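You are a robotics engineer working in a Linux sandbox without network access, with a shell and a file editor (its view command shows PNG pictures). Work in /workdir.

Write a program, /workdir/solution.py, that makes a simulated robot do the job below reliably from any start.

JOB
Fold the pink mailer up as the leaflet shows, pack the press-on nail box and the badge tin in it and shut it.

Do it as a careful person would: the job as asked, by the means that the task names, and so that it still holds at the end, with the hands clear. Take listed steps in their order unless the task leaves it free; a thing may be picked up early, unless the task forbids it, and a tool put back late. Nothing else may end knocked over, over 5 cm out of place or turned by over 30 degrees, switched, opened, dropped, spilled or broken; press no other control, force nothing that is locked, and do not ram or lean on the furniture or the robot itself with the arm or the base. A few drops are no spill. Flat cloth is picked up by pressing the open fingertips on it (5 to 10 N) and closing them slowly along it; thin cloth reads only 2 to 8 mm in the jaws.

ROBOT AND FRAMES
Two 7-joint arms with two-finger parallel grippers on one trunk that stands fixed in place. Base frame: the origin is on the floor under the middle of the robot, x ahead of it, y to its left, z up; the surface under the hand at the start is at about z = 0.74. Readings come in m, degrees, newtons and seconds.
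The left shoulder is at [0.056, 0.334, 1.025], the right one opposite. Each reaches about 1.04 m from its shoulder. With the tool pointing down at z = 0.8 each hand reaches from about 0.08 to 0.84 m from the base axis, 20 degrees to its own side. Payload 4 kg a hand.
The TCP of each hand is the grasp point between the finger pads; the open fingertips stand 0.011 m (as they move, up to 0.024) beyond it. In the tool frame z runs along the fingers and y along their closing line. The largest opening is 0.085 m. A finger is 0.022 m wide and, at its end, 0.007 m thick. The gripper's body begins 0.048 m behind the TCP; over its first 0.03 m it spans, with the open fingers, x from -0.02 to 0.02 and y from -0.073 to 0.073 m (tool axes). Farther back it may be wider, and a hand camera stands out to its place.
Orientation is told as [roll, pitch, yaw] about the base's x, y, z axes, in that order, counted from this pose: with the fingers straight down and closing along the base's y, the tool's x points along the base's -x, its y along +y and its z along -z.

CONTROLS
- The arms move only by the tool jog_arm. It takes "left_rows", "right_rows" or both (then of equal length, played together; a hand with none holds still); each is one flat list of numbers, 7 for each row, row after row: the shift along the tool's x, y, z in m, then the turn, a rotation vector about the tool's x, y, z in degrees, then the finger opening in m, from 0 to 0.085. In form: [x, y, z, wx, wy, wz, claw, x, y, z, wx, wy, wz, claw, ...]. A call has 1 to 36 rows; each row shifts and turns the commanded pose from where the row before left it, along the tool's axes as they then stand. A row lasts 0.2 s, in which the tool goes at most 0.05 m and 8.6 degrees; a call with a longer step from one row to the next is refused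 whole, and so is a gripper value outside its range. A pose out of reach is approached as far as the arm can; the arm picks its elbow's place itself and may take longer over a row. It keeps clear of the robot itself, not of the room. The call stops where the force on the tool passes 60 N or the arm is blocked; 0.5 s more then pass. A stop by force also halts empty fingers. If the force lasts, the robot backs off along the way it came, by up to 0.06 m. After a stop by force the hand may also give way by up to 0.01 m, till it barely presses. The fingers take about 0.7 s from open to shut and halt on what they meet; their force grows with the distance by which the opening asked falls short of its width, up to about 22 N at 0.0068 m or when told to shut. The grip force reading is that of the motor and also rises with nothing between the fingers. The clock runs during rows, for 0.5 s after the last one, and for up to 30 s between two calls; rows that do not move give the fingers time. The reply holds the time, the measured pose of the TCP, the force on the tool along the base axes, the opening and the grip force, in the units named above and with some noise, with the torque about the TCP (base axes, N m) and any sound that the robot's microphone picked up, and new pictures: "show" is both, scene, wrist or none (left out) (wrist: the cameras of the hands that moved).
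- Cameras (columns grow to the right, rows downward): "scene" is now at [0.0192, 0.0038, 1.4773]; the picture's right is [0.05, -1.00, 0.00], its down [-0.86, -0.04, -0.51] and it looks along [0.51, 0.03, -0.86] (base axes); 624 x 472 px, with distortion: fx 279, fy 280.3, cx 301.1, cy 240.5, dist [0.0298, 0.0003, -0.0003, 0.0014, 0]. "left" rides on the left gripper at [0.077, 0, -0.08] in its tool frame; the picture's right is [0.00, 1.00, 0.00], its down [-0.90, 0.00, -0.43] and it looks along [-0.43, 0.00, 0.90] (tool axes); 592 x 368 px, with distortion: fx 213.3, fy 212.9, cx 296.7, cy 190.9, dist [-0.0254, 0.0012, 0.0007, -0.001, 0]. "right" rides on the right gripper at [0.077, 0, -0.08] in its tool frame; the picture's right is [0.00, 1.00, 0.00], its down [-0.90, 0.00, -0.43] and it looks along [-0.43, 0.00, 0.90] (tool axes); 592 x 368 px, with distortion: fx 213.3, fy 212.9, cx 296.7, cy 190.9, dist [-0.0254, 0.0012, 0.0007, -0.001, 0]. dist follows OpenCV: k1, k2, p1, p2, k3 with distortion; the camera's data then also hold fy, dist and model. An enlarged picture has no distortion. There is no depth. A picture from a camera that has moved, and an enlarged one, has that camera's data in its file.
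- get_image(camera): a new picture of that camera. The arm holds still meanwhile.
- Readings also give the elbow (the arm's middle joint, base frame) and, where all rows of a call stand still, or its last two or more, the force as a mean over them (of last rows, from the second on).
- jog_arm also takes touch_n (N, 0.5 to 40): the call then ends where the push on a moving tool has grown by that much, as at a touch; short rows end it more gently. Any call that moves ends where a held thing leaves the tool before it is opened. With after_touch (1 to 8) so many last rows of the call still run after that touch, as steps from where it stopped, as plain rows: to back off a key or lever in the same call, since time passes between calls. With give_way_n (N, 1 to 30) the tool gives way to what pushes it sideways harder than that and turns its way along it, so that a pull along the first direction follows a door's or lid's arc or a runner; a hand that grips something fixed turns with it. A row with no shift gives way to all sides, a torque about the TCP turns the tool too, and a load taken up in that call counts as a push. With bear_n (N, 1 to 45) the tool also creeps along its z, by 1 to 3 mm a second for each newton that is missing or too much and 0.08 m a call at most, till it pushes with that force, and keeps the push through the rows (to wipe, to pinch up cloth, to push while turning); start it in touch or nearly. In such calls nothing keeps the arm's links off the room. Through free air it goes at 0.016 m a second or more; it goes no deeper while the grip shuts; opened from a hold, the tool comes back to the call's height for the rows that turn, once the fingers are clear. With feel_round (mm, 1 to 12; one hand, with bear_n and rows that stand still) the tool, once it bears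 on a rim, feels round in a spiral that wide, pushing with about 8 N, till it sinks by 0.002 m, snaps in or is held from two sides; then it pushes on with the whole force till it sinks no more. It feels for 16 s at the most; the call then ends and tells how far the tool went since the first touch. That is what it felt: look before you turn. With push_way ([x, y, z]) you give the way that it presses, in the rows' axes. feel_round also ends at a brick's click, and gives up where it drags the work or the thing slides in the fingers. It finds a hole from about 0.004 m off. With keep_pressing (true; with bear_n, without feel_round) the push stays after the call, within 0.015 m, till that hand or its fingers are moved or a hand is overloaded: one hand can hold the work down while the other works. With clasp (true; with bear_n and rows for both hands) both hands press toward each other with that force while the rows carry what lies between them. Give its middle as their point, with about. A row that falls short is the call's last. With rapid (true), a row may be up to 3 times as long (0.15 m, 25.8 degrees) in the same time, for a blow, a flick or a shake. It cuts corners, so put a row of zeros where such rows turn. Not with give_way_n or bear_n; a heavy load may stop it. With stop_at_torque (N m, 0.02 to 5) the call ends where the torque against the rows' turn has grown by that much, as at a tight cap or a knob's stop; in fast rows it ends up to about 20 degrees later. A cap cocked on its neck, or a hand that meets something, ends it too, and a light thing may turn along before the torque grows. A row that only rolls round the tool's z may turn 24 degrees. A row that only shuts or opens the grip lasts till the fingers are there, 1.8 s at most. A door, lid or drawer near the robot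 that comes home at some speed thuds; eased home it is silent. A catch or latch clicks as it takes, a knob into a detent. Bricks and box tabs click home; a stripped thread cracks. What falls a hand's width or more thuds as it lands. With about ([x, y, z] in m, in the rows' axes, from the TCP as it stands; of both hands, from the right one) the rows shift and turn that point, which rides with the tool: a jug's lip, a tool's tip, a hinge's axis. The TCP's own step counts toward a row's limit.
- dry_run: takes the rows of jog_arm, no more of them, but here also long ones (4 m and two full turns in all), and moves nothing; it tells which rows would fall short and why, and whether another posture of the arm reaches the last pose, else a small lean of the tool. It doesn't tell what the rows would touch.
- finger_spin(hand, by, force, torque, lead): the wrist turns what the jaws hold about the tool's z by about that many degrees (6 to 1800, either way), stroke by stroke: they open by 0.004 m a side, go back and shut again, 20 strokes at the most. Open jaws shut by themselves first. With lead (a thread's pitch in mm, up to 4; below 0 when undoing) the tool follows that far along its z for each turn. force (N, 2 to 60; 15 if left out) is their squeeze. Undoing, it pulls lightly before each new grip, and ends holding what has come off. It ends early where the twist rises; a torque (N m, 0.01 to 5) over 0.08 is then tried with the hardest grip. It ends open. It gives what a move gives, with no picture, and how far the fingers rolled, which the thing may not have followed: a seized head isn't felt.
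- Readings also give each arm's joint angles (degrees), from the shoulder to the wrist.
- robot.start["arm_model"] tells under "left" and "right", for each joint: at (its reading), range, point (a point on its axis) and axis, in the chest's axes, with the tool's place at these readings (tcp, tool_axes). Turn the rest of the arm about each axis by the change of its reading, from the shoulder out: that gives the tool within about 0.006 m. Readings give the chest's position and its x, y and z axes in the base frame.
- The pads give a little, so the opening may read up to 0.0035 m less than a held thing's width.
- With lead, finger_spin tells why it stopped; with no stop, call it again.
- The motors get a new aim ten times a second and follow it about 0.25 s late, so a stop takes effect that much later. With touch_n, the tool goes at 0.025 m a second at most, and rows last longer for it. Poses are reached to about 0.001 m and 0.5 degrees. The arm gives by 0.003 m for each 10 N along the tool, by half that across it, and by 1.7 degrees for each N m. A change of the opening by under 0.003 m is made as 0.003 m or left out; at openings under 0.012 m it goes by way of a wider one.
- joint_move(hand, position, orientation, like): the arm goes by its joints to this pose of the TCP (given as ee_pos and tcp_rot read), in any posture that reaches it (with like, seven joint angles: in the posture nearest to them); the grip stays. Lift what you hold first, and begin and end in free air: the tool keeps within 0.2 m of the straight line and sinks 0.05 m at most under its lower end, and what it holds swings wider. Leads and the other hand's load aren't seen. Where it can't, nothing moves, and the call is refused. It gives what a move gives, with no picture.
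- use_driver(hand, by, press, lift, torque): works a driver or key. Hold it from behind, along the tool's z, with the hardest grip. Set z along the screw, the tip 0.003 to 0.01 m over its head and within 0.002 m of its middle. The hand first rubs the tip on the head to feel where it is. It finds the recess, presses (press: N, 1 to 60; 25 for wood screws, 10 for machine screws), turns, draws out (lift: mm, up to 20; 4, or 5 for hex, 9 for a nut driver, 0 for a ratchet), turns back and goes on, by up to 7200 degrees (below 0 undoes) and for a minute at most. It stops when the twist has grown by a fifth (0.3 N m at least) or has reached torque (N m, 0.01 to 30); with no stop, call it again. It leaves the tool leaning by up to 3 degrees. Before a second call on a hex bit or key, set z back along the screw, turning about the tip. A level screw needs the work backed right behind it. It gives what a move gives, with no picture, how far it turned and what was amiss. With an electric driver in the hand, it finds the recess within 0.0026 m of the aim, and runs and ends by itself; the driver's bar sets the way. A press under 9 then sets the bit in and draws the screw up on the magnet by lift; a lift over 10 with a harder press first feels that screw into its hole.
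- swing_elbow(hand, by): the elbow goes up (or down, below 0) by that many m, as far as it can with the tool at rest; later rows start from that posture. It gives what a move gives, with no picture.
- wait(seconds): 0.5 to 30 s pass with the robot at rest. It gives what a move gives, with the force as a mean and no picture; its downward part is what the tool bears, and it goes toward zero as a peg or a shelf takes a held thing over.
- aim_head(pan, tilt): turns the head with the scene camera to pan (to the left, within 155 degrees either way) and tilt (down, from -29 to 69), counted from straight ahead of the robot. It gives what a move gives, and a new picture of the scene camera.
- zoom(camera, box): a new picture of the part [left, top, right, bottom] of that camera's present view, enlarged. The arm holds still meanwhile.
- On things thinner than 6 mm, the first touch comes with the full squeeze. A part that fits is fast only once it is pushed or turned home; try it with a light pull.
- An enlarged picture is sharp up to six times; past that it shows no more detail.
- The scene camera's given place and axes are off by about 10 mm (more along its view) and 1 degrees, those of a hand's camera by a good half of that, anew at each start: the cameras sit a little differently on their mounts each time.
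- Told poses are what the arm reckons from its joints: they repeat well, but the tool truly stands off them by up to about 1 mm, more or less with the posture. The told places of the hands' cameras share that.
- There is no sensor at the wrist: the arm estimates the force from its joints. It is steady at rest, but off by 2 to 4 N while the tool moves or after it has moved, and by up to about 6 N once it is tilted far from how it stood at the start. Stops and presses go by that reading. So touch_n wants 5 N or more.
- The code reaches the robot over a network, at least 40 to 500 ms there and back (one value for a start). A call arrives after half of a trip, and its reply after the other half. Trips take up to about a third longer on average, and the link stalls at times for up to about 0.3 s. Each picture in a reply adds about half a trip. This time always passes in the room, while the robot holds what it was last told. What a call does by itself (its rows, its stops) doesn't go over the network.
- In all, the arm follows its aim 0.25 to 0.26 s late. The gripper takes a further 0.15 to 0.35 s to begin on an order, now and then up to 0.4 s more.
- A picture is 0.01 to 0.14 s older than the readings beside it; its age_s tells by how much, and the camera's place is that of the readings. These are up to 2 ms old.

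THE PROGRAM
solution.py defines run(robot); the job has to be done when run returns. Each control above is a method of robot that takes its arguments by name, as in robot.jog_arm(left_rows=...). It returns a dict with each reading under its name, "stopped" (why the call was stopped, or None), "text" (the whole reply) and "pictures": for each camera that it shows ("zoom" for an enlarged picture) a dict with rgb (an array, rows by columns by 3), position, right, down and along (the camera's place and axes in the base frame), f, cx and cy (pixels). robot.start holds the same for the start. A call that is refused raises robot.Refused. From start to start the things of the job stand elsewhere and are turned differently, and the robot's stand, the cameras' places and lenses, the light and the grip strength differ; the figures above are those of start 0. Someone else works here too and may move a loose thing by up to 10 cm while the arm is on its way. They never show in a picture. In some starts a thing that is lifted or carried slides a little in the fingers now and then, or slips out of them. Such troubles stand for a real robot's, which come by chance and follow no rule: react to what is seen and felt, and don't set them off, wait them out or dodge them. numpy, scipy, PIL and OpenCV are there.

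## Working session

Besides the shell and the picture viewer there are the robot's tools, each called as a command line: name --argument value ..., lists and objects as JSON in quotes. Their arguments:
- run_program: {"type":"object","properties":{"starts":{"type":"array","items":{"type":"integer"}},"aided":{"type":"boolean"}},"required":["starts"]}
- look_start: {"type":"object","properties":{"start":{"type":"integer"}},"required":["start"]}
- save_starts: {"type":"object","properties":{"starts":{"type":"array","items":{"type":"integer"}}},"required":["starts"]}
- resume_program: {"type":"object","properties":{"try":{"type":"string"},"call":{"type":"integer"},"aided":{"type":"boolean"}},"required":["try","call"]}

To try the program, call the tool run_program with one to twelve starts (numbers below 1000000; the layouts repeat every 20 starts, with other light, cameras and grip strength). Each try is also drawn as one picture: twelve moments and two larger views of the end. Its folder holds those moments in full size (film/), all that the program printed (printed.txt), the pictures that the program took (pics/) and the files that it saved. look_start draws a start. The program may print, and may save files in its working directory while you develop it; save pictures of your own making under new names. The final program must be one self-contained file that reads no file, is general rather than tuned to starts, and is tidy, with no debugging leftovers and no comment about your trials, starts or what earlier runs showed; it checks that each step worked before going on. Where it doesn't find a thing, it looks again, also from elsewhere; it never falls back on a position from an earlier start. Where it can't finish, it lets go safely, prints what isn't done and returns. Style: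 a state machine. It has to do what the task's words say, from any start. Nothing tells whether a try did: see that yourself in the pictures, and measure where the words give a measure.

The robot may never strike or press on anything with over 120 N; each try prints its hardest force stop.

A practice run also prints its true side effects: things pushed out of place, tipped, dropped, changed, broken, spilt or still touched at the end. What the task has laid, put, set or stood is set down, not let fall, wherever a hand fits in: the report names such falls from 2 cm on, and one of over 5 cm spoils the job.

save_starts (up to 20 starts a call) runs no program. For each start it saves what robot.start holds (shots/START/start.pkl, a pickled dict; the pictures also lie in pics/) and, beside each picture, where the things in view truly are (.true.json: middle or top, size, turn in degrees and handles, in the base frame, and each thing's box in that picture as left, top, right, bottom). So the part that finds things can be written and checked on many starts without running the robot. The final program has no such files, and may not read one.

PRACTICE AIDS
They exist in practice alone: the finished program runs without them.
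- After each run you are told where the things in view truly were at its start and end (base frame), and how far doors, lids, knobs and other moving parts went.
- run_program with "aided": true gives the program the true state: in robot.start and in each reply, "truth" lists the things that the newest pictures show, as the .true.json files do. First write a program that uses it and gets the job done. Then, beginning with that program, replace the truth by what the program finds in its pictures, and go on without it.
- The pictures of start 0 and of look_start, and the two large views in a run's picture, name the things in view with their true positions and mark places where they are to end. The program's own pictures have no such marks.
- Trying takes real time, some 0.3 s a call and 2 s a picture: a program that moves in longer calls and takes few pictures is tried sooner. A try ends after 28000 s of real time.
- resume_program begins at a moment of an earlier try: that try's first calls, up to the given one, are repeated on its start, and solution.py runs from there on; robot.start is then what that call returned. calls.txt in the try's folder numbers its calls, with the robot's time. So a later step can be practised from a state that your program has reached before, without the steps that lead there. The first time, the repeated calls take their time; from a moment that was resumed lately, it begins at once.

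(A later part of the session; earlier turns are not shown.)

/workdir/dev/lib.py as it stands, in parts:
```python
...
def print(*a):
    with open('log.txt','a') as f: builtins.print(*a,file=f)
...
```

```bash
cd /workdir; cat dev/e8.py; cat tools/last.sh; cat tools/mont.py; cat shots/8/pics/000_scene.true.json | head -150
```

```text
def run(robot):
    b=Bot(robot); 
    b.move(left=[(frame([0.4,0.3,0.95],DOWN),0.)],right=[frame([0.45,-0.1,0.9],rot(Z,-90)@DOWN)])
    b.M=true_frame(8)
    R=axes(-Z,Y)
    b.go('right',[tip([0,0.03,0.015],R,0.085)]); b.st('right'); b.go('right',[tip([0,0.03,-0.003],R,0.085)],v=0.04); b.st('right')
    b.M=frame([0.32,-0.012,0.74],rot(Z,-100))
    b.go('right',[tip([0,0.03,-0.003],R,0.085)],v=0.06); b.st('right')
    Rr=rot(X,-33)@R; off=np.array([0.011,0,0])
    b.go('right',[tip([0,0.03,0.04],R,0.085),tip([0.0,0.08,0.06],Rr,0.085,off=off)])
    b.head(); relocate(b,b.zoom_at(),True)
    if b.M[0,3]>0.352: return
    pic=lambda t:b.look(t,p=(0,-0.02,0.02),half=0.17)
    def e(a,r=0.0565,d=0.015,u=-0.03):
        Rl=rot(Y,np.interp(a,[0,40],[0,-25]))@rot(X,np.interp(a,[0,40,70],[30,25,15]))@axes(-Z,-Y)
        if a<70: return tip([u,-0.0515-r*np.cos(np.radians(a)),r*np.sin(np.radians(a))],Rl,off=(-0.011,0,-d))
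        return tip(np.array([u,-0.0515,0.0015])+rot(X,-a)@[0,-0.042,-0.0015],Rl,off=(-0.011,0.007*np.sign(-Rl[2,1]),0))
    b.move(right=[tip([0.0,0.035,0.008],Rr,0.085,off=off)],left=[frame([0,0,0.04])@e(0,0.065)],v=0.15)
    b.move(right=[tip([0.0,0.035,-0.010],Rr,0.085,off=off)],left=[e(0,0.075),e(0,0.06)],v=0.05); b.st('right'); b.st('left')
    a0=0
    for A in (20,45,90,120,145,165):
        b.go('left',[e(a) for a in np.linspace(a0,A,10)]); b.st('left');pic(str(A))
        a0=max(0,A*0.5-12)
        b.go('left',[e(a,0.06) for a in np.linspace(A,a0,6)]); pic('rel')
        if A==120:
          for T in (0,10,20):
            b.go('left',[e(a) for a in np.linspace(a0,A,7)]); b.st('left')
            if T: b.note(robot.wait(seconds=T)); b.st('left')
            pic(str(A)+' held '+str(T))
            b.go('left',[e(a,0.06) for a in np.linspace(A,a0,6)]); pic('rel')
    b.note(robot.wait(seconds=10)); pic('rel+10')
cd /workdir; d=$(ls -d runs/* | tail -1); echo $d $(date +%T); cat $d/log.txt; tail -5 $d/printed.txt
import sys
from PIL import Image, ImageDraw
def mont(files,out,cols=3,scale=1.0):
    ims=[Image.open(f).convert('RGB') for f in files]
    ims=[i.resize((int(i.width*scale),int(i.height*scale)),Image.LANCZOS) for i in ims]
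    w=max(i.width for i in ims);h=max(i.height for i in ims)
    cols=min(cols,len(ims))
    W=Image.new('RGB',(w*cols,h*((len(ims)+cols-1)//cols)))
    for k,(i,f) in enumerate(zip(ims,files)):
        ImageDraw.Draw(i).text((3,3),f.split('/')[-1],fill=(255,255,0),stroke_width=1,stroke_fill=(0,0,0))
        W.paste(i,((k%cols)*w,(k//cols)*h))
    W.save(out)
if __name__=='__main__':
    mont(sys.argv[3:],'/workdir/pics/m.png',int(sys.argv[1]),float(sys.argv[2]))
{"time_s": 0.0, "things": [{"name": "pink mailer", "centre": [0.43, 0.044, 0.741], "size": [0.186, 0.103, 0.003], "yaw": -79.0, "tilt": 0, "foot_top_z": [0.74, 0.743], "box": [232, 200, 302, 246]}, {"name": "press-on nail box", "centre": [0.503, 0.353, 0.749], "size": [0.09, 0.055, 0.018], "yaw": 23.0, "tilt": 0, "foot_top_z": [0.74, 0.758], "box": [145, 193, 175, 227]}, {"name": "pink mailer inside", "top": [0.434, 0.045, 0.743], "size": [0.142, 0.076], "yaw": -79.0}, {"name": "badge tin", "centre": [0.524, -0.273, 0.749], "size": [0.054, 0.054, 0.018], "yaw": -112.0, "tilt": 0, "foot_top_z": [0.74, 0.758], "box": [358, 175, 376, 192]}, {"name": "pink mailer left back ear", "centre": [0.488, 0.169, 0.741], "handles": [[0.481, 0.185, 0.741]], "moves": "turns", "axis": [0.98, 0.18, 0.0], "pivot": [0.494, 0.147, 0.741], "now": 0.0, "shut_open": [90.0, 0.0], "box": [215, 200, 232, 218]}, {"name": "pink mailer left inner wall", "centre": [0.396, 0.227, 0.741], "handles": [[0.392, 0.248, 0.741]], "moves": "turns", "axis": [0.98, 0.18, 0.0], "pivot": [0.401, 0.199, 0.741], "now": -0.0, "shut_open": [90.0, 0.0], "box": [192, 222, 216, 256]}, {"name": "pink mailer left wall top", "centre": [0.402, 0.196, 0.741], "moves": "turns", "axis": [0.98, 0.18, 0.0], "pivot": [0.403, 0.193, 0.741], "now": -0.0, "shut_open": [90.0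, 0.0], "box": [211, 221, 218, 252]}, {"name": "pink mailer left lid wing", "centre": [0.569, 0.175, 0.741], "handles": [[0.575, 0.196, 0.741]], "moves": "turns", "axis": [0.98, 0.18, 0.0], "pivot": [0.571, 0.153, 0.741], "now": 0.0, "shut_open": [90.0, 0.0], "box": [212, 175, 232, 199]}, {"name": "pink mailer left outer wall", "centre": [0.408, 0.164, 0.741], "moves": "turns", "axis": [0.98, 0.18, 0.0], "pivot": [0.413, 0.136, 0.741], "now": -0.0, "shut_open": [90.0, 0.0], "box": [212, 216, 240, 252]}, {"name": "pink mailer back wall", "centre": [0.51, 0.059, 0.741], "moves": "turns", "axis": [0.18, -0.98, 0.0], "pivot": [0.481, 0.053, 0.741], "now": -0.0, "shut_open": [90.0, 0.0], "box": [229, 184, 292, 215]}, {"name": "pink mailer left front ear", "centre": [0.332, 0.14, 0.741], "handles": [[0.333, 0.157, 0.741]], "moves": "turns", "axis": [0.98, 0.18, 0.0], "pivot": [0.334, 0.117, 0.741], "now": -0.0, "shut_open": [90.0, 0.0], "box": [224, 247, 244, 265]}, {"name": "pink mailer right inner wall", "centre": [0.465, -0.139, 0.741], "handles": [[0.468, -0.16, 0.741]], "moves": "turns", "axis": [-0.98, -0.18, 0.0], "pivot": [0.459, -0.112, 0.741], "now": -0.0, "shut_open": [90.0, 0.0], "box": [313, 192, 340, 222]}, {"name": "pink mailer right wall top", "centre": [0.459, -0.108, 0.741], "moves": "turns", "axis": [-0.98, -0.18, 0.0], "pivot": [0.458, -0.105, 0.741], "now": -0.0, "shut_open": [90.0, 0.0], "box": [311, 195, 323, 222]}, {"name": "pink mailer lid", "centre": [0.587, 0.073, 0.741], "moves": "turns", "axis": [0.18, -0.98, 0.0], "pivot": [0.538, 0.064, 0.741], "now": -0.0, "shut_open": [90.0, 0.0], "box": [225, 161, 284, 199]}, {"name": "pink mailer right outer wall", "centre": [0.453, -0.077, 0.741], "moves": "turns", "axis": [-0.98, -0.18, 0.0], "pivot": [0.447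, -0.048, 0.741], "now": -0.0, "shut_open": [90.0, 0.0], "box": [292, 194, 322, 228]}, {"name": "pink mailer right front ear", "centre": [0.373, -0.081, 0.741], "handles": [[0.38, -0.097, 0.741]], "moves": "turns", "axis": [-0.98, -0.18, 0.0], "pivot": [0.367, -0.059, 0.741], "now": -0.0, "shut_open": [90.0, 0.0], "box": [302, 225, 321, 245]}]}
```

View /workdir/start0/pics/000_scene.png

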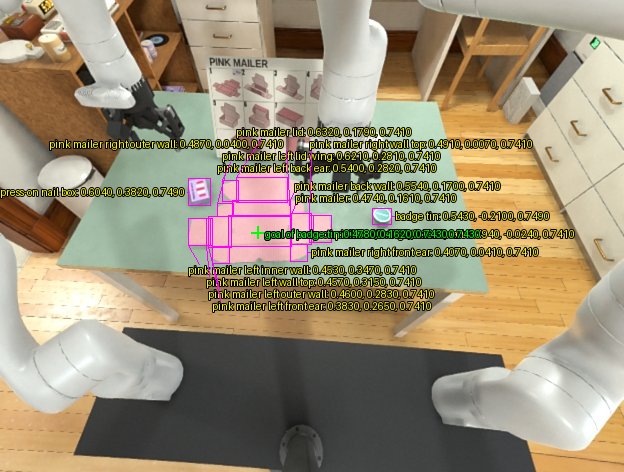

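```bash
cd /workdir; ls runs/002_start0/pics runs/003_start15/pics runs/015_start8 runs/015_start8/pics pics | head -120; cat runs/015_start8/log.txt | cut -c1-220 | head -70
```

```text
pics:
all0.png
all1.png
m.png
m1.png

runs/002_start0/pics:
000_left.json
000_left.png
000_right.json
000_right.png
000_scene.json
000_scene.png
004_scene.json
004_scene.png
005_zoom.json
005_zoom.png
006_zoom.json
006_zoom.png
007_zoom.json
007_zoom.png
008_zoom.json
008_zoom.png
009_zoom.json
009_zoom.png
010_zoom.json
010_zoom.png
013_left.json
013_left.png
014_zoom.json
014_zoom.png
015_zoom.json
015_zoom.png
016_zoom.json
016_zoom.png
017_zoom.json
017_zoom.png
018_zoom.json
018_zoom.png

runs/003_start15/pics:
000_left.json
000_left.png
000_right.json
000_right.png
000_scene.json
000_scene.png
002_scene.json
002_scene.png
003_zoom.json
003_zoom.png
005_left.json
005_left.png
006_zoom.json
006_zoom.png
007_zoom.json
007_zoom.png
008_zoom.json
008_zoom.png
009_zoom.json
009_zoom.png
010_zoom.json
010_zoom.png
034_zoom.json
034_zoom.png
036_zoom.json
036_zoom.png
041_zoom.json
041_zoom.png
043_zoom.json
043_zoom.png

runs/015_start8:
calls.txt
film
film.png
joints.txt
log.txt
pics
printed.txt
solution.py

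runs/015_start8/pics:
000_left.json
000_left.png
000_right.json
000_right.png
000_scene.json
000_scene.png
008_scene.json
008_scene.png
009_zoom.json
009_zoom.png
014_zoom.json
014_zoom.png
017_zoom.json
017_zoom.png
019_zoom.json
019_zoom.png
021_zoom.json
021_zoom.png
024_zoom.json
024_zoom.png
026_zoom.json
026_zoom.png
028_zoom.json
028_zoom.png
031_zoom.json
031_zoom.png
033_zoom.json
033_zoom.png
035_zoom.json
035_zoom.png
039_zoom.json
039_zoom.png
041_zoom.json
041_zoom.png
045_zoom.json
045_zoom.png
047_zoom.json
 t=6.1 right tip [ 0.4 30.1 15.6] err [0.3 0.1 0.5] [-0.2 -0.3 -0. ] F [ 2.  -0.2  0.7] o 0.0852
 t=7.5 right tip [ 0.3 30.3  2.6] err [0.2 0.3 5.4] [ 0.  -0.1  0.2] F [ 3.  -1.6  9.8] o 0.0856
 t=10.7 right tip [-1.8 32.5  2.5] err [-1.7  2.4  5.1] [ 0.4  0.6 -0.3] F [-0.4  2.5  7.7] o 0.086
mailer at [  0.3473   0.0028 -88.172 ] 13
 t=21.6 right tip [-0.1 25.7  8.2] err [-0.  -0.1 12. ] [-0.3 -0.1 -0.2] F [ 6.8 -3.2 22.6] o 0.0856
 t=21.6 left tip [ -29.7 -113.9  -18.1] err [ 0.4 -0.4  0.4] [ 0.   0.3 -0.1] F [-1.6 -0.8  1.6] o 0.0
 t=24.5 left tip [ -26.8 -108.9    0.4] err [-0.6 -1.4 -1. ] [-0.1  0.3 -0. ] F [-0.7 -6.2 -0.5] o 0.0
LOOK 20 24.5 BW=3 FW=11 LOW=1 ROW=1 (array([-1.,  2.,  4.]), -88.0, 3)
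LOOK rel 27.2 FW=1 LOW=1 ROW=1 (array([-1.,  2.,  1.]), -88.0, 0)
   !! None ['left hand out of reach, approached as far as the arm can: row 6 (row 6: joint 4 at its end (1 is at the shoulder); short by 0.003 m and 2.0 degrees)']
 t=29.8 left tip [ -25.8 -109.8    2.4] err [0. 0. 0.] [0. 0. 0.] F [-1.6 -4.2  2. ] o 0.0
LOOK 45 29.8 BW=3 FW=11 LOW=1 ROW=1 (array([-1.,  2.,  4.]), -88.0, 3)
   !! None ['left hand out of reach, approached as far as the arm can: row 1 (row 1: joint 4 at its end (1 is at the shoulder); short by 0.012 m and 6.0 degrees)']
LOOK rel 31.7 BW=3 FW=11 LOW=1 ROW=1 (array([-1.,  2.,  4.]), -88.0, 3)
   !! None ['left hand out of reach, approached as far as the arm can: row 3 (row 3: joint 4 at its end (1 is at the shoulder); short by 0.004 m and 3.0 degrees)']
 t=34.5 left tip [ -25.5 -107.1    5.5] err [0. 0. 0.] [0. 0. 0.] F [-2.9 -9.4 -1.6] o 0.0
LOOK 90 34.5 BW=3 FW=13 LOW=1 ROW=1 (array([-1.,  4.,  4.]), -88.0, 3)
   !! None ['left hand out of reach, approached as far as the arm can: row 1 (row 1: joint 4 at its end (1 is at the shoulder); short by 0.028 m and 7.0 degrees)']
LOOK rel 36.8 BW=3 FW=15 LOW=1 ROW=1 (array([-1.,  5.,  4.]), -88.0, 3)
   !! None ['left hand out of reach, approached as far as the arm can: row 1 (row 1: joint 4 at its end (1 is at the shoulder); short by 0.007 m and 5.0 degrees)']
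 t=38.5 left tip [ -24.3 -106.2    7.2] err [0. 0. 0.] [0. 0. 0.] F [ -3.6 -11.    0.3] o 0.0
LOOK 120 38.5 BW=3 FW=15 LOW=1 ROW=1 (array([-1.,  5.,  4.]), -88.0, 3)
   !! None ['left hand out of reach, approached as far as the arm can: row 1 (row 1: joint 4 at its end (1 is at the shoulder); short by 0.028 m and 6.0 degrees)']
LOOK rel 41.6 FW=32 LOW=1 ROW=1 (array([-1.,  9.,  1.]), -88.0, 0)
   !! None ['left hand out of reach, approached as far as the arm can: row 1 (row 1: joint 4 at its end (1 is at the shoulder); short by 0.006 m and 4.0 degrees)']
 t=43.2 left tip [-20.8 -94.9  13.3] err [0. 0. 0.] [0. 0. 0.] F [-3.5 -9.2  1.8] o 0.0
LOOK 120 held 0 43.2 FW=34 LOW=1 ROW=1 (array([-1.,  9.,  1.]), -88.0, 0)
   !! None ['left hand out of reach, approached as far as the arm can: row 1 (row 1: joint 4 at its end (1 is at the shoulder); short by 0.02 m and 5.0 degrees)']
LOOK rel 44.9 FW=46 LOW=1 ROW=1 (array([-1.,  9.,  2.]), -88.0, 0)
   !! None ['left hand out of reach, approached as far as the arm can: row 1 (row 1: joint 4 at its end (1 is at the shoulder); short by 0.013 m and 7.0 degrees)']
 t=46.5 left tip [-18.  -84.8  17.8] err [0. 0. 0.] [0. 0. 0.] F [-2.7 -5.7  1.7] o 0.0
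 t=57.6 left tip [-18.  -84.9  17.8] err [-0.  -0.1  0. ] [0. 0. 0.] F [-2.5 -5.7  1.8] o 0.0
LOOK 120 held 10 57.6 FW=46 LOW=1 ROW=1 (array([-1.,  9.,  1.]), -88.0, 0)
   !! None ['left hand out of reach, approached as far as the arm can: row 4 (row 4: joint 4 at its end (1 is at the shoulder); short by 0.011 m and 0.0 degrees)']
LOOK rel 59.9 FW=95 LOW=1 ROW=1 (array([-1.,  9.,  1.]), -88.0, 0)
   !! None ['left hand out of reach, approached as far as the arm can: row 1 (row 1: joint 4 at its end (1 is at the shoulder); short by 0.024 m and 4.0 degrees)']
 t=61.5 left tip [-21.2 -51.4  43.1] err [0. 0. 0.] [0. 0. 0.] F [-0.8 -1.8  0.8] o 0.0
 t=82.5 left tip [-21.3 -51.7  43.1] err [-0.1 -0.3  0. ] [0. 0. 0.] F [-1.  -2.1  0.7] o 0.0
LOOK 120 held 20 82.5 FW=94 LOW=1 ROW=1 (array([-1.,  8.,  1.]), -88.0, 0)
   !! None ['left hand out of reach, approached as far as the arm can: row 3 (row 3: joint 4 at its end (1 is at the shoulder); short by 0.012 m and 0.0 degrees)']
LOOK rel 84.5 FW=95 LOW=1 ROW=1 (array([-1.,  8.,  1.]), -88.0, 0)
   !! None ['left hand out of reach, approached as far as the arm can: row 1 (row 1: joint 4 at its end (1 is at the shoulder); short by 0.023 m and 3.0 degrees)']
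 t=86.2 left tip [-20.9 -52.8  42.6] err [0. 0. 0.] [0. 0. 0.] F [-2.  -1.9  1.3] o 0.0
LOOK 145 86.2 FW=93 LOW=1 ROW=1 (array([-2.,  8.,  1.]), -88.0, 0)
   !! None ['left hand out of reach, approached as far as the arm can: row 4 (row 4: joint 4 at its end (1 is at the shoulder); short by 0.01 m and 0.0 degrees)']
LOOK rel 88.5 FW=98 (array([-2.,  8.,  1.]), -88.0, 0)
   !! None ['left hand out of reach, approached as far as the arm can: row 1 (row 1: joint 4 at its end (1 is at the shoulder); short by 0.037 m and 3.0 degrees)']
 t=90.1 left tip [-19.7 -51.2  42.2] err [0. 0. 0.] [0. 0. 0.] F [-1.2 -1.1  1.9] o 0.0
LOOK 165 90.1 FW=96 (array([-2.,  8.,  1.]), -88.0, 0)
   !! None ['left hand out of reach, approached as far as the arm can: row 6 (row 6: joint 4 at its end (1 is at the shoulder); short by 0.013 m and 0.0 degrees)']
LOOK rel 92.8 FW=95 LFE=-1 RFE=-1 (array([-2.,  8.,  1.]), -88.0, 0)
LOOK rel+10 104.2 FW=95 LFE=-1 RFE=-1 (array([-2.,  8.,  1.]), -88.0, 0)
```

```bash
cd /workdir; cat runs/013_start8/log.txt | cut -c1-200 | head -60; cat runs/013_start8/calls.txt | cut -c1-150 | head -50; cat dev/e7.py
```

```text
 t=6.0 right tip [ 0.9 30.3  2.7] err [0.9 0.3 2.6] [-0.1  0.  -0. ] F [ 1.2 -0.2  3.1] o 0.0852
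 t=8.7 right tip [ 1.7 30.   2.7] err [ 1.7 -0.   2.6] [0.1 0.  0.2] F [-0.7  2.6  2.6] o 0.0852
mailer at [  0.3785   0.022  -84.6498] 13
 t=21.4 right tip [22.9 -0.1 10. ] err [ 0.8 -0.1  8.1] [0.3 0.4 0.2] F [ 3.3 -0.5 17.5] o 0.0
 t=21.4 left tip [ -50.2 -115.4  -18.4] err [-0.1 -0.3 -0.1] [ 0. -0.  0.] F [-1.  -1.7  2. ] o 0.0
 t=22.8 left tip [ -50.2 -114.4   -9.9] err [-0.2 -3.1 -1.5] [-0.3  0.3 -0.4] F [-1.3 -4.8 -1.6] o 0.0
LOOK 10 22.8 FW=5 (array([0., 1., 1.]), -85.0, 0)
 t=24.6 left tip [ -51.1 -112.    -0.3] err [-1.  -2.9 -1.5] [-0.2  0.2 -0.3] F [-3.5 -7.6 -1.4] o 0.0
LOOK 20 24.6 FW=13 (array([-1.,  2.,  1.]), -85.0, 0)
 t=27.5 left tip [ -51.5 -108.7    8.7] err [-1.5 -3.3 -1.6] [-0.3  0.1 -0.2] F [-4.5 -6.  -1. ] o 0.0
LOOK 30 27.5 FW=21 (array([-1.,  4.,  1.]), -86.0, 0)
LOOK rel 29.8 FW=7 (array([-1.,  4.,  1.]), -86.0, 0)
 t=32.7 left tip [-50.5 -90.1  31.4] err [-0.4 -3.  -0.4] [-0.2  0.2 -0.1] F [-1.7 -6.7  2.8] o 0.0
LOOK 60 32.7 FW=44 (array([-0., 10.,  1.]), -89.0, 0)
LOOK rel 35.1 FW=20 (array([-0., 10.,  1.]), -89.0, 0)
 t=38.0 left tip [-49.2 -62.   40.9] err [ 0.7 -2.2  1.1] [-0.2 -0.1 -0.2] F [-0.4 -5.1  3.5] o 0.0
LOOK 90 38.0 FW=75 (array([-0., 11.,  1.]), -90.0, 0)
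LOOK rel 40.4 FW=37 (array([-0., 11.,  1.]), -90.0, 0)
 t=43.2 left tip [-50.4 -48.7  38.4] err [-0.3 -3.4  0.5] [-0.4  0.1 -0.1] F [-0.6 -7.5  2.8] o 0.0
LOOK 105 43.2 FW=86 RFE=-1 (array([ 0., 13.,  1.]), -91.0, 0)
LOOK rel 45.6 FW=43 RFE=-1 (array([ 0., 13.,  1.]), -91.0, 0)
LOOK rel+10 57.1 FW=43 RFE=-1 (array([ 0., 13.,  1.]), -91.0, 0)
 t=70.6 left tip [-49.9 -47.9  38.3] err [ 0.1 -2.7  0.4] [-0.2  0.  -0.2] F [-0.3 -6.8  2.5] o 0.0
LOOK 105 held 10 70.6 FW=86 RFE=-2 (array([ 0., 13.,  1.]), -92.0, 0)
LOOK rel 73.0 FW=50 RFE=-2 (array([ 0., 13.,  1.]), -92.0, 0)
 t=75.9 left tip [-50.6 -34.5  33. ] err [-0.5 -3.   0.8] [ 0.   0.2 -0.3] F [-3.5 -8.5  5.8] o 0.0
LOOK 120 75.9 FW=90 RFE=-4 (array([ 3., 19.,  1.]), -96.0, 0)
LOOK rel 78.2 FW=51 RFE=-1 (array([ 3., 19.,  1.]), -96.0, 0)
1 1.9 s jog_arm
2 4.8 s jog_arm
3 6.0 s jog_arm
4 8.7 s jog_arm
5 13.1 s jog_arm
6 14.6 s aim_head
7 15.1 s zoom
8 19.1 s jog_arm
9 21.4 s jog_arm
10 22.8 s jog_arm
11 23.2 s zoom
12 24.6 s jog_arm
13 25.1 s zoom
14 27.5 s jog_arm
15 27.9 s zoom
16 29.8 s jog_arm
17 30.1 s zoom
18 32.7 s jog_arm
19 33.0 s zoom
20 35.1 s jog_arm
21 35.5 s zoom
22 38.0 s jog_arm
23 38.4 s zoom
24 40.4 s jog_arm
25 40.8 s zoom
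26 43.2 s jog_arm
27 43.6 s zoom
28 45.6 s jog_arm
29 46.0 s zoom
30 57.1 s wait
31 57.5 s zoom
32 59.7 s jog_arm
33 70.6 s wait
34 71.0 s zoom
35 73.0 s jog_arm
36 73.4 s zoom
37 75.9 s jog_arm
38 76.2 s zoom
39 78.2 s jog_arm
40 78.6 s zoom
def run(robot):
    b=Bot(robot); 
    b.move(left=[(frame([0.4,0.3,0.95],DOWN),0.)],right=[frame([0.45,-0.1,0.9],DOWN)])
    b.M=true_frame(8)
    R=axes(-Z,-Y)
    b.go('right',[tip([0,0.03,0.015],R,0.085)]); b.go('right',[tip([0,0.03,0.0],R,0.085)],v=0.04); b.st('right')
    b.M=frame([0.335,0,0.74],rot(Z,-90))
    b.go('right',[tip([0,0.03,0.0],R,0.085)],v=0.06); b.st('right')
    Rr=rot(Y,45)@axes(-Z,-X); off=np.array([-0.011,0,0])
    b.go('right',[tip([0,0.03,0.04],R,0.085),(tip([0.04,0.0,0.04],Rr,off=off),0.)])
    b.head(); relocate(b,b.zoom_at(),True)
    pic=lambda t:b.show(b.note(robot.zoom(camera='right',box=[0,20,440,290])),t)
    def e(a,r=0.0565,d=0.015,u=-0.05):
        Rl=rot(X,np.interp(a,[0,40,70],[25,20,10]))@axes(-Z,-Y)
        return tip([u,-0.0515-r*np.cos(np.radians(a)),r*np.sin(np.radians(a))],Rl,off=(-0.011,0,-d))
    b.move(right=[tip([0.03,0.0,0.002],Rr,off=off)],left=[frame([0,0,0.04])@e(0,0.065)],v=0.15)
    b.move(right=[tip([0.03,0.0,-0.006],Rr,off=off)],left=[e(0,0.075),e(0,0.06)],v=0.05); b.st('right'); b.st('left')
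    b.go('left',[e(a) for a in (0,5,10)]); b.st('left');pic('10')
    b.go('left',[e(a) for a in (15,20)]); b.st('left');pic('20')
    a0=20
    for A in (30,60,90,105,120):
        b.go('left',[e(a) for a in np.linspace(a0,A,7)]); b.st('left');pic(str(A))
        a0=max(0,A-45)
        b.go('left',[e(a0,0.062)],v=0.05); pic('rel')
        if A==105:
            b.note(robot.wait(seconds=10)); pic('rel+10')
            b.go('left',[e(a) for a in np.linspace(a0,A,6)]); b.note(robot.wait(seconds=10)); b.st('left');pic(str(A)+' held 10')
            b.go('left',[e(a0,0.062)],v=0.05); pic('rel')
```

```bash
cd /workdir; python tools/mont.py 3 0.75 runs/002_start0/pics/0{05,06,07,08,09,10}_zoom.png
```

```text
(no output)
```

View /workdir/pics/m.png

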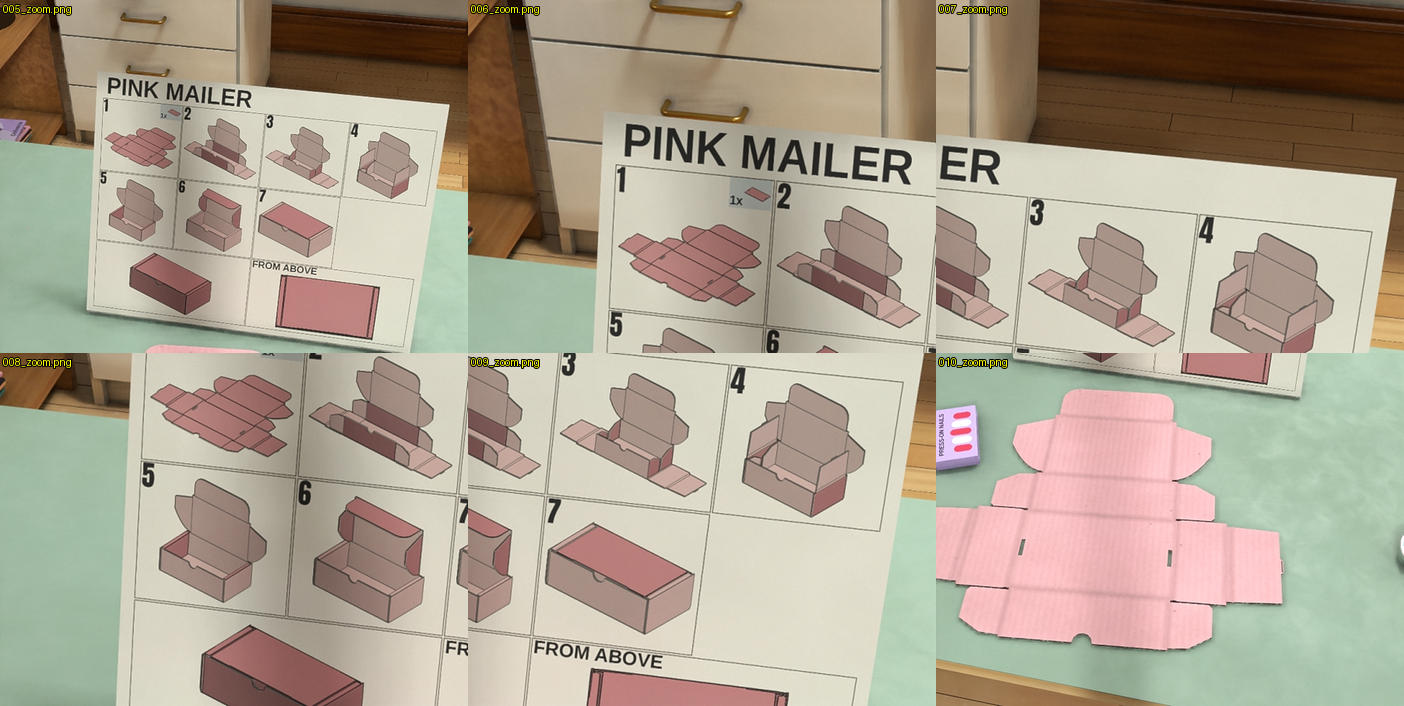

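```bash
cd /workdir; for i in 2 3 4; do echo "--- e$i"; cat dev/e$i.py; done; for r in 005 006 007 008; do echo == $r; cat runs/${r}_start8/log.txt runs/${r}_start8/printed.txt 2>/dev/null | cut -c1-170 | head -24; done
```

```text
--- e2
def run(robot):
    b=Bot(robot); 
    b.move(left=[frame([0.45,0.35,1.0],DOWN)],right=[frame([0.45,-0.35,1.0],DOWN)])
    b.M=true_frame(8); b.head(); b.look(p=(0,0.07,0),half=0.27)
    Rl=rot(X,-15)@axes(-Z,-Y)
    out=[]
    for c,tg in (([0,0.0,0.30],[(0,0.07,0.27)]),([0.03,0.17,0.27],[(0.07,0.22,0.08),(0.08,0.14,0.08),(-0.07,0.22,0.08),(-0.08,0.14,0.08)]),([0.1,0.03,0.25],[(0.11,0.08,0.07),(0.16,0,0.09),(0.11,-0.08,0.07),(0,-0.09,0.07)])):
        b.go('left',[frame(np.array(c)-Rl@[0.077,0,-0.08],Rl)],v=0.15); b.st('left')
        r=b.note(robot.get_image(camera='left')); b.cam=r['pictures']['left']; out.append((b.meas('left'),b.cam))
        for x,y,h in tg: out.append((b.meas('left'),b.zoom_at((x,y,0),h,'left')['pictures']['zoom']))
    pickle.dump(out,open('views.pkl','wb'))
--- e3
def run(robot):
    b=Bot(robot); 
    b.move(left=[(frame([0.45,0.3,0.95],DOWN),0.)],right=[(frame([0.45,-0.3,0.95],DOWN),0.)])
    b.M=true_frame(8); b.head()
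    Rr=rot(Y,35)@axes(-Z,-X); Rl=axes(-Z,-Y)
    off=np.array([0.011,0,0])*np.sign(-Rr[2,0])
    e=lambda a,r,u=-0.03:tip([u,-0.0515-r*np.cos(np.radians(a)),-0.0005+r*np.sin(np.radians(a))],Rl,off=(-0.011,0,0))
    b.move(right=[tip([-0.03,0.03,0.02],Rr,off=off)],left=[frame([0,0,0.02])@e(0,0.063)],v=0.15)
    b.move(right=[tip([-0.03,0.03,0.001],Rr,off=off)],left=[e(0,0.063)],v=0.05); b.st('right'); b.st('left')
    b.move(right=[tip([-0.03,0.03,-0.004],Rr,off=off)],left=[e(0,0.057)],v=0.03); b.st('right'); b.st('left')
    for r in(0.056,0.055,0.054):
        b.go('left',[e(0,r)],v=0.01); b.st('left',str(r))
    for a0,a1 in((0,4),(4,10),(10,30),(30,50)):
        b.go('left',[e(a,0.054) for a in np.linspace(a0,a1,4)[1:]]); b.st('left',str(a1)); b.show(b.note(robot.zoom(camera='right',box=[0,130,300,330])))
    b.go('left',[e(50,0.07),e(50,0.1,-0.1)],v=0.1); b.look('rel',p=(0,-0.03,0.02),half=0.2)
    robot.wait(seconds=3)
    b.show(robot.get_image(camera='right'))
--- e4
def run(robot):
    b=Bot(robot); 
    b.move(left=[(frame([0.45,0.3,0.95],DOWN),0.)],right=[(frame([0.45,-0.3,0.95],DOWN),0.)])
    b.M=true_frame(8); b.head()
    Rr=rot(Y,35)@axes(-Z,-X); Rl=axes(-Z,-Y)
    off=np.array([0.011,0,0])*np.sign(-Rr[2,0])
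    pic=lambda t:b.show(b.note(robot.zoom(camera='right',box=[0,60,440,330])),t)
    e=lambda a,r,u=-0.03:tip([u,-0.0515-r*np.cos(np.radians(a)),-0.0005+r*np.sin(np.radians(a))],Rl,off=(-0.011,0,0))
    b.move(right=[tip([-0.03,0.0,0.02],Rr,off=off)],left=[frame([0,0,0.02])@e(0,0.063)],v=0.15)
    b.move(right=[tip([-0.03,0.0,-0.007],Rr,off=off)],left=[e(0,0.063)],v=0.05); b.st('right'); b.st('left')
    b.go('left',[e(0,0.051)],v=0.03); b.st('left'); b.st('right')
    b.go('left',[e(a,0.051) for a in (5,10,15,20,25,30)]); b.st('left'); b.st('right'); pic('30')
    b.go('left',[e(30,0.07)],v=0.1); pic('rel')
    Rl=axes(-Z,-Y)
    s=lambda a,r:tip([-0.093-r*np.cos(np.radians(a)),-0.024,-0.0005+r*np.sin(np.radians(a))],Rl,off=(0,-0.007,0))
    b.go('left',[e(50,0.12),frame([0,0,0.08])@s(0,0.128)]);b.go('left',[s(0,0.128)],v=0.1)
    b.go('left',[s(0,0.116)],v=0.03); b.st('left'); b.st('right')
    b.go('left',[s(a,0.116) for a in (3,6,10,15,20)]); b.st('left'); b.st('right'); pic('20')
    b.go('left',[s(20,0.135)],v=0.1); pic('rel')
    robot.wait(seconds=3); pic('rel+3')
== 005
 t=8.8 right tip [54.6 20.2  4.8] err [0.8 0.2 1.4] [0.2 0.1 0.1] F [0.9 0.2 3.4] o 0.0
 t=8.8 left tip [ -50.4 -126.2    0.5] err [-0.4 -0.6  0.2] [-0.1  0.  -0.3] F [ 0.2 -2.1  0.5] o 0.0
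0.059 t=10.3 left tip [ -49.5 -122.4    1.1] err [ 0.5 -0.9  0.8] [-0.  -0.1 -0.2] F [-1.6 -1.9  0.6] o 0.0
0.058 t=11.4 left tip [ -49.4 -121.1    0.9] err [ 0.6 -0.6  0.6] [ 0.   0.  -0.3] F [-1.5 -1.9  0.3] o 0.0
0.057 t=12.4 left tip [ -49.4 -120.     1.1] err [ 0.6 -0.5  0.8] [-0.1  0.  -0.3] F [-2.4 -3.3  1.1] o 0.0
0.0565 t=13.5 left tip [ -49.2 -119.7    1. ] err [ 0.8 -0.6  0.7] [-0.1  0.  -0.3] F [-2.1 -2.9  0.5] o 0.0
10 t=15.4 left tip [ -50.2 -118.4   11.1] err [-0.2 -0.3  1. ] [-0.  -0.1 -0.3] F [-0.3 -1.4  0. ] o 0.0
LOOK 10 15.4 BW=-0 FW=0 L=0 LFE=0 LOW=0 LWT=-0 RBE=0 RFE=0 RIW=-0 RLW=0 ROW=0 RWT=-0 (array([-0.,  1.,  1.]), -80.0, 0)
30 t=17.8 left tip [ -49.6 -111.7   29.4] err [ 0.4 -0.3  0.8] [-0.  -0.1 -0.2] F [-1.6 -0.7  1.1] o 0.0
LOOK 30 17.8 BW=-0 FW=0 L=0 LFE=0 LOW=0 LWT=-0 RBE=0 RFE=0 RIW=-0 RLW=0 ROW=0 RWT=-0 (array([-0.,  1.,  1.]), -80.0, 0)
50 t=20.2 left tip [-49.8 -99.3  44.9] err [ 0.2 -0.5  1.3] [ 0.  -0.1  0.1] F [-0.4 -0.8  0.9] o 0.0
LOOK 50 20.2 BW=-0 FW=0 L=0 LFE=0 LOW=0 LWT=-0 RBE=0 RFE=0 RIW=-0 RLW=0 ROW=0 RWT=-0 (array([-0.,  1.,  1.]), -80.0, 0)
LOOK rel 24.2 BW=-0 FW=0 L=0 LFE=0 LOW=-0 LWT=-0 RBE=0 RFE=0 RIW=-0 RLW=0 ROW=0 RWT=-0 (array([-0.,  1.,  1.]), -80.0, 0)
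LOOK rel+10 24.2 BW=0 FW=0 L=0 LFE=0 LOW=-0 LWT=-0 RBE=0 RFE=0 RIW=-0 RLW=0 ROW=0 RWT=-0 (array([-0.,  1.,  1.]), -80.0, 0)
LOOK  24.2 BW=0 FW=0 L=0 LFE=0 LOW=-0 LWT=-0 RBE=0 RFE=0 RIW=-0 RLW=0 ROW=0 RWT=-0 (array([-0.,  1.,  1.]), -80.0, 0)
LOOK  24.2 BW=0 FW=0 L=0 LFE=0 LOW=-0 LWT=-0 RBE=0 RFE=0 RIW=-0 RLW=0 ROW=0 RWT=-0 (array([-0.,  1.,  1.]), -80.0, 0)
== 006
   !! None ['right hand out of reach, approached as far as the arm can: row 13 (row 13: joint 7 at its end (1 is at the shoulder); short by 0.025 m and 6.0 degrees)']
 t=9.3 right tip [11.  19.7 27.5] err [ 49.3 -11.5  21.6] [ -3.6  -2.8 -12.8] F [1.6 1.  0.4] o 0.0
 t=9.3 left tip [ -29.9 -126.    -0.2] err [ 0.1 -0.4  0.3] [-0.2 -0.2 -0.2] F [ 0.9 -1.2  3. ] o 0.0
 t=10.6 right tip [11.8 19.8 22.3] err [ 50.2 -11.5  21.4] [ -3.6  -2.8 -12.8] F [1.3 0.2 0.8] o 0.0
 t=10.6 left tip [ -29.5 -120.1   -0.3] err [ 0.4 -0.5  0.2] [-0.2 -0.2 -0.2] F [-1.  -2.9  4.4] o 0.0
0.056 t=11.7 left tip [ -29.4 -118.4   -0.5] err [ 0.4  0.2 -0. ] [-0.2 -0.3 -0.2] F [-0.3 -2.8  3.6] o 0.0
0.055 t=12.7 left tip [ -29.3 -117.9   -0.3] err [ 0.6 -0.3  0.2] [-0.2 -0.2 -0.2] F [-0.8 -2.9  4.1] o 0.0
0.054 t=13.8 left tip [ -29.4 -117.1   -0.5] err [ 0.5 -0.5 -0. ] [-0.2 -0.3 -0.2] F [-0.4 -2.9  4.4] o 0.0
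4 t=15.3 left tip [ -29.8 -115.8    3.5] err [0.1 0.6 0.2] [-0.1 -0.2 -0.2] F [-0.7 -0.4  0.4] o 0.0
LOOK  15.3 BW=-0 FW=-0 L=0 LBE=0 LFE=0 LOW=-0 RBE=0 RFE=0 RIW=-0 RLW=0 ROW=0 RWT=-0 (array([-0.,  5.,  2.]), -80.0, 0)
10 t=17.3 left tip [ -29.4 -115.5    8.8] err [ 0.5  0.2 -0.1] [-0.2 -0.3 -0.2] F [ 0.5 -0.9  0.4] o 0.0
LOOK  17.3 BW=-0 FW=-0 L=0 LBE=0 LFE=0 LOW=-0 RBE=0 RFE=0 RIW=-0 RLW=0 ROW=0 RWT=-0 (array([-0.,  5.,  2.]), -80.0, 0)
30 t=19.3 left tip [ -29.6 -108.6   26.5] err [ 0.3  0.7 -0. ] [-0.2 -0.2 -0.2] F [-1.2 -1.5  1.3] o 0.0
LOOK  19.3 BW=-0 FW=-0 L=0 LBE=0 LFE=0 LOW=-0 RBE=0 RFE=0 RIW=-0 RLW=0 ROW=0 RWT=-0 (array([-0.,  5.,  2.]), -80.0, 0)
50 t=21.3 left tip [-29.5 -96.8  40.6] err [ 0.4  0.5 -0.3] [-0.2 -0.3 -0.2] F [-0.6 -2.5  0.5] o 0.0
LOOK  21.3 BW=-0 FW=-0 L=0 LBE=0 LFE=0 LOW=-0 RBE=0 RFE=0 RIW=-0 RLW=0 ROW=0 RWT=-0 (array([-0.,  5.,  2.]), -80.0, 0)
LOOK rel 23.7 BW=-0 FW=-0 L=0 LBE=0 LFE=0 LOW=-0 RBE=0 RFE=0 RIW=-0 RLW=0 ROW=0 RWT=-0 (array([-0.,  5.,  2.]), -80.0, 0)
LOOK  23.7 BW=-0 FW=-0 L=0 LBE=0 LFE=0 LOW=-0 RBE=0 RFE=0 RIW=-0 RLW=0 ROW=0 RWT=-0 (array([-0.,  5.,  2.]), -80.0, 0)
== 007
 t=8.7 right tip [-38.5  30.2   8.8] err [0.4 0.3 1.5] [-0.2 -0.2 -0.1] F [0.7 0.6 2. ] o 0.0
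 t=8.7 left tip [ -29.5 -125.8   -0.3] err [ 0.6 -0.4  0.2] [ 0.2  0.1 -0. ] F [-0.7 -0.8  3.2] o 0.0
 t=9.9 right tip [-38.5  30.3   8.5] err [0.5 0.3 6.2] [0.  0.  0.1] F [ 2.7 -1.8 11.2] o 0.0
 t=9.9 left tip [ -30.2 -120.6   -0.4] err [-0.1 -1.1  0.1] [ 0.   0.2 -0.1] F [-2.3 -3.8  4.5] o 0.0
0.056 t=11.0 left tip [ -30.2 -120.6   -0.4] err [-0.1 -2.1  0.1] [ 0.   0.2 -0.2] F [-1.9 -5.3  4.6] o 0.0
0.055 t=12.1 left tip [ -30.1 -120.3   -0.4] err [-0.  -2.8  0.1] [-0.1  0.2 -0.2] F [-1.7 -6.5  4.6] o 0.0
0.054 t=13.1 left tip [ -30.2 -119.8   -0.5] err [-0.  -3.2 -0. ] [-0.1  0.3 -0.2] F [-1.9 -6.7  4.2] o 0.0
4 t=14.6 left tip [ -30.6 -118.4    1.4] err [-0.5 -2.  -1.9] [-0.1  0.4 -0.1] F [-2.2 -5.2  0.7] o 0.0
LOOK  14.6 BW=0 FW=2 L=0 LBE=0 LFE=0 LIW=-0 LLW=0 LOW=0 LWT=-0 RBE=0 RFE=0 ROW=0 (array([-1.,  2.,  1.]), -80.0, 0)
10 t=16.7 left tip [ -29.8 -115.6    9.3] err [0.3 0.  0.4] [ 0.2  0.2 -0. ] F [-1.4 -1.1  1.5] o 0.0
LOOK  16.7 BW=0 FW=1 L=-0 LBE=0 LFE=0 LIW=-0 LLW=0 LOW=0 LWT=-0 RBE=0 RFE=0 ROW=0 (array([-1.,  2.,  1.]), -80.0, 0)
30 t=18.7 left tip [ -29.4 -109.5   26.6] err [ 0.6 -0.3  0.1] [ 0.2  0.1 -0. ] F [-0.  -1.7  0.3] o 0.0
LOOK  18.7 BW=0 FW=1 L=-0 LBE=0 LFE=0 LIW=-0 LLW=0 LOW=0 LWT=-0 RBE=0 RFE=0 ROW=0 (array([-1.,  2.,  1.]), -80.0, 0)
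50 t=20.7 left tip [-29.9 -97.3  40.9] err [ 0.2 -0.2 -0. ] [ 0.2  0.2 -0. ] F [-0.9 -1.4  0.7] o 0.0
LOOK  20.7 BW=0 FW=1 L=-0 LBE=0 LFE=0 LIW=-0 LLW=0 LOW=0 LWT=-0 RBE=0 RFE=0 ROW=0 (array([-1.,  2.,  1.]), -80.0, 0)
LOOK rel 23.1 BW=0 FW=1 L=-0 LBE=0 LFE=0 LIW=-0 LLW=0 LOW=0 LWT=-0 RBE=0 RFE=0 ROW=0 (array([-1.,  2.,  1.]), -80.0, 0)
LOOK  23.1 BW=0 FW=1 L=-0 LBE=0 LFE=0 LIW=-0 LLW=0 LOW=0 LWT=-0 RBE=0 RFE=0 ROW=0 (array([-1.,  2.,  1.]), -80.0, 0)
== 008
 t=8.7 right tip [-39.1   0.5   8.5] err [-0.   0.6  9.1] [0.1 0.1 0.3] F [ 4.1 -2.9 17. ] o 0.0
 t=8.7 left tip [ -29.7 -126.5   -0.3] err [ 0.3 -0.9  0.2] [-0.1  0.  -0. ] F [-0.7 -2.3  2.4] o 0.0
 t=10.2 left tip [ -30.  -118.    -0.3] err [ 0.  -4.3  0.2] [-0.5  0.  -0.2] F [-1.2 -9.1  5.5] o 0.0
 t=10.2 right tip [-39.1   2.7   8.4] err [-0.1  2.5  9. ] [0.4 0.2 0.1] F [ 3.1  0.3 15.8] o 0.0
 t=12.2 left tip [ -30.1 -106.    24.9] err [-0.1  0.7 -0.1] [ 0.  0. -0.] F [-0.8 -0.7  1. ] o 0.0
 t=12.2 right tip [-39.2   3.2   8.4] err [-0.1  3.   9. ] [0.5 0.3 0. ] F [ 2.   1.3 15. ] o 0.0
LOOK 30 12.2 BW=0 FW=0 L=0 LBE=0 LFE=0 LIW=-0 LLW=0 LOW=0 LWT=-0 RBE=0 RFE=0 ROW=0 (array([-0.,  4.,  1.]), -80.0, 0)
LOOK rel 13.9 BW=0 FW=0 L=-0 LBE=0 LFE=0 LIW=-0 LLW=0 LOW=0 LWT=-0 RBE=0 RFE=0 ROW=0 (array([-0.,  4.,  1.]), -80.0, 0)
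 t=19.9 left tip [-220.2  -23.6   -0.5] err [-3.9  0.4 -0. ] [-0.   0.6  0.2] F [-8.9  0.   4. ] o 0.0
 t=19.9 right tip [-39.2   3.2   8.4] err [-0.1  3.   9. ] [0.5 0.3 0.1] F [ 2.2  0.7 15.3] o 0.0
 t=21.8 left tip [-210.9  -24.6   38.5] err [-1.7 -0.5 -0.7] [-0.2  0.3 -0. ] F [-5.4 -2.7  2.2] o 0.0
 t=21.8 right tip [-38.5   3.    8.5] err [0.6 2.9 9.1] [0.4 0.2 0.1] F [ 3.1  0.7 15.9] o 0.0
LOOK 20 21.8 BW=0 FW=0 L=-0 LBE=0 LFE=0 LIW=10 LLW=0 LOW=9 LWT=11 RBE=0 RFE=0 ROW=0 (array([1., 4., 1.]), -79.0, 0)
LOOK rel 23.4 BW=0 FW=0 L=-0 LBE=0 LFE=0 LIW=0 LLW=0 LOW=0 LWT=0 RBE=0 RFE=0 ROW=0 (array([1., 4., 1.]), -79.0, 0)
LOOK rel+3 23.4 BW=0 FW=0 L=-0 LBE=0 LFE=0 LIW=0 LLW=0 LOW=0 LWT=0 RBE=0 RFE=0 ROW=0 (array([1., 4., 1.]), -79.0, 0)
```

```bash
cd /workdir; python -c "
import pickle
s=pickle.load(open('shots/8/start.pkl','rb'))
print([k for k in s])
import json
print(json.dumps(s['arm_model'],default=lambda o:o.tolist()))
"; head -12 runs/015_start8/joints.txt
```

```text
['stopped', 'text', 't', 'left_ee_pos', 'left_tcp_rot', 'left_contact_force', 'left_ft_torque', 'left_opening', 'left_grasp_force', 'left_joint angles', 'left_elbow', 'right_ee_pos', 'right_tcp_rot', 'right_contact_force', 'right_ft_torque', 'right_opening', 'right_grasp_force', 'right_joint angles', 'right_elbow', 'chest position', 'chest axes', 'head pan, tilt', 'pictures', 'arm_model']
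{"left": {"at": [-23.68, 29.88, -55.49, 89.7, 25.29, 73.89, 144.57], "range": [[-175.0, 175.0], [-126.0, 126.0], [-175.0, 175.0], [2.0, 145.0], [-175.0, 175.0], [-117.0, 117.0], [-175.0, 175.0]], "point": [[0.06, 0.33, -0.1284], [0.0578, 0.3349, 0.0], [0.1513, 0.3829, 0.1824], [0.2445, 0.4198, 0.3675], [0.405, 0.2987, 0.3122], [0.4879, 0.2397, 0.2828], [0.4878, 0.2395, 0.1154]], "axis": [[0.0, 0.0, -1.0], [-0.4017, 0.9158, 0.0], [0.4562, 0.2001, 0.8671], [0.4268, 0.8058, -0.4105], [0.7833, -0.5563, -0.2776], [0.579, 0.8153, -0.0001], [-0.0002, -0.0001, -1.0]], "slides": [false, false, false, false, false, false, false], "tcp": [0.4877, 0.2395, -0.0267], "tool_axes": [[-1.0, -0.0008, 0.0002], [-0.0008, 1.0, -0.0001], [-0.0002, -0.0001, -1.0]]}, "right": {"at": [-2.0, 19.75, -39.75, 85.11, 12.69, 79.62, 141.61], "range": [[-175.0, 175.0], [-126.0, 126.0], [-175.0, 175.0], [2.0, 145.0], [-175.0, 175.0], [-117.0, 117.0], [-175.0, 175.0]], "point": [[0.06, -0.33, -0.1284], [0.0598, -0.3354, 0.0], [0.1306, -0.3442, 0.198], [0.198, -0.3417, 0.3974], [0.3552, -0.2094, 0.3615], [0.4368, -0.1445, 0.3426], [0.4369, -0.1443, 0.1751]], "axis": [[0.0, 0.0, 1.0], [0.0348, 0.9994, 0.0], [-0.3377, 0.0118, -0.9412], [-0.5747, 0.7893, 0.2161], [-0.7715, -0.6106, 0.1787], [-0.6206, 0.7841, 0.0], [-0.0011, -0.0009, 1.0]], "slides": [false, false, false, false, false, false, false], "tcp": [0.437, -0.1441, 0.0331], "tool_axes": [[-1.0, 0.0006, -0.0011], [0.0006, 1.0, 0.0009], [0.0011, 0.0009, -1.0]]}}
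0.0 -23.7 29.9 -55.5 89.7 25.3 73.9 144.6 -2.0 19.8 -39.7 85.1 12.7 79.6 141.6
3.2 -41.2 21.2 -60.0 111.7 21.5 59.3 151.5 19.5 29.5 -16.2 97.4 10.0 54.6 50.4
6.1 -41.2 21.2 -60.0 111.7 21.5 59.3 151.5 46.9 50.5 6.3 83.1 -6.4 47.0 -28.0
7.5 -41.2 21.2 -60.0 111.7 21.5 59.3 151.5 46.7 51.7 6.0 83.6 -6.5 45.2 -27.7
10.7 -41.2 21.3 -60.0 111.7 21.5 59.3 151.5 53.7 41.5 9.9 111.0 -14.2 28.0 -44.0
13.2 -41.2 21.2 -60.0 111.8 21.5 59.2 151.5 29.4 52.5 1.2 78.3 -21.2 77.2 -28.6
14.6 -41.2 21.2 -60.0 111.7 21.5 59.3 151.5 29.3 52.5 1.2 78.3 -21.2 77.1 -28.7
19.4 85.3 37.6 -6.0 132.8 73.8 35.3 17.4 34.8 59.8 0.5 73.0 -18.2 76.8 -24.0
21.6 86.3 44.6 -3.2 133.1 85.5 32.3 4.9 34.9 60.6 0.4 72.8 -18.2 76.3 -23.9
24.5 78.7 41.3 -8.0 144.0 118.6 36.7 -29.0 34.9 60.4 0.5 72.9 -18.2 76.0 -24.1
27.2 89.3 44.5 0.8 133.3 85.4 29.6 4.5 34.9 60.5 0.5 72.8 -18.2 76.0 -24.0
29.8 76.3 41.4 -10.8 144.8 120.0 38.8 -30.0 34.9 60.4 0.6 72.8 -18.2 76.0 -24.1
```

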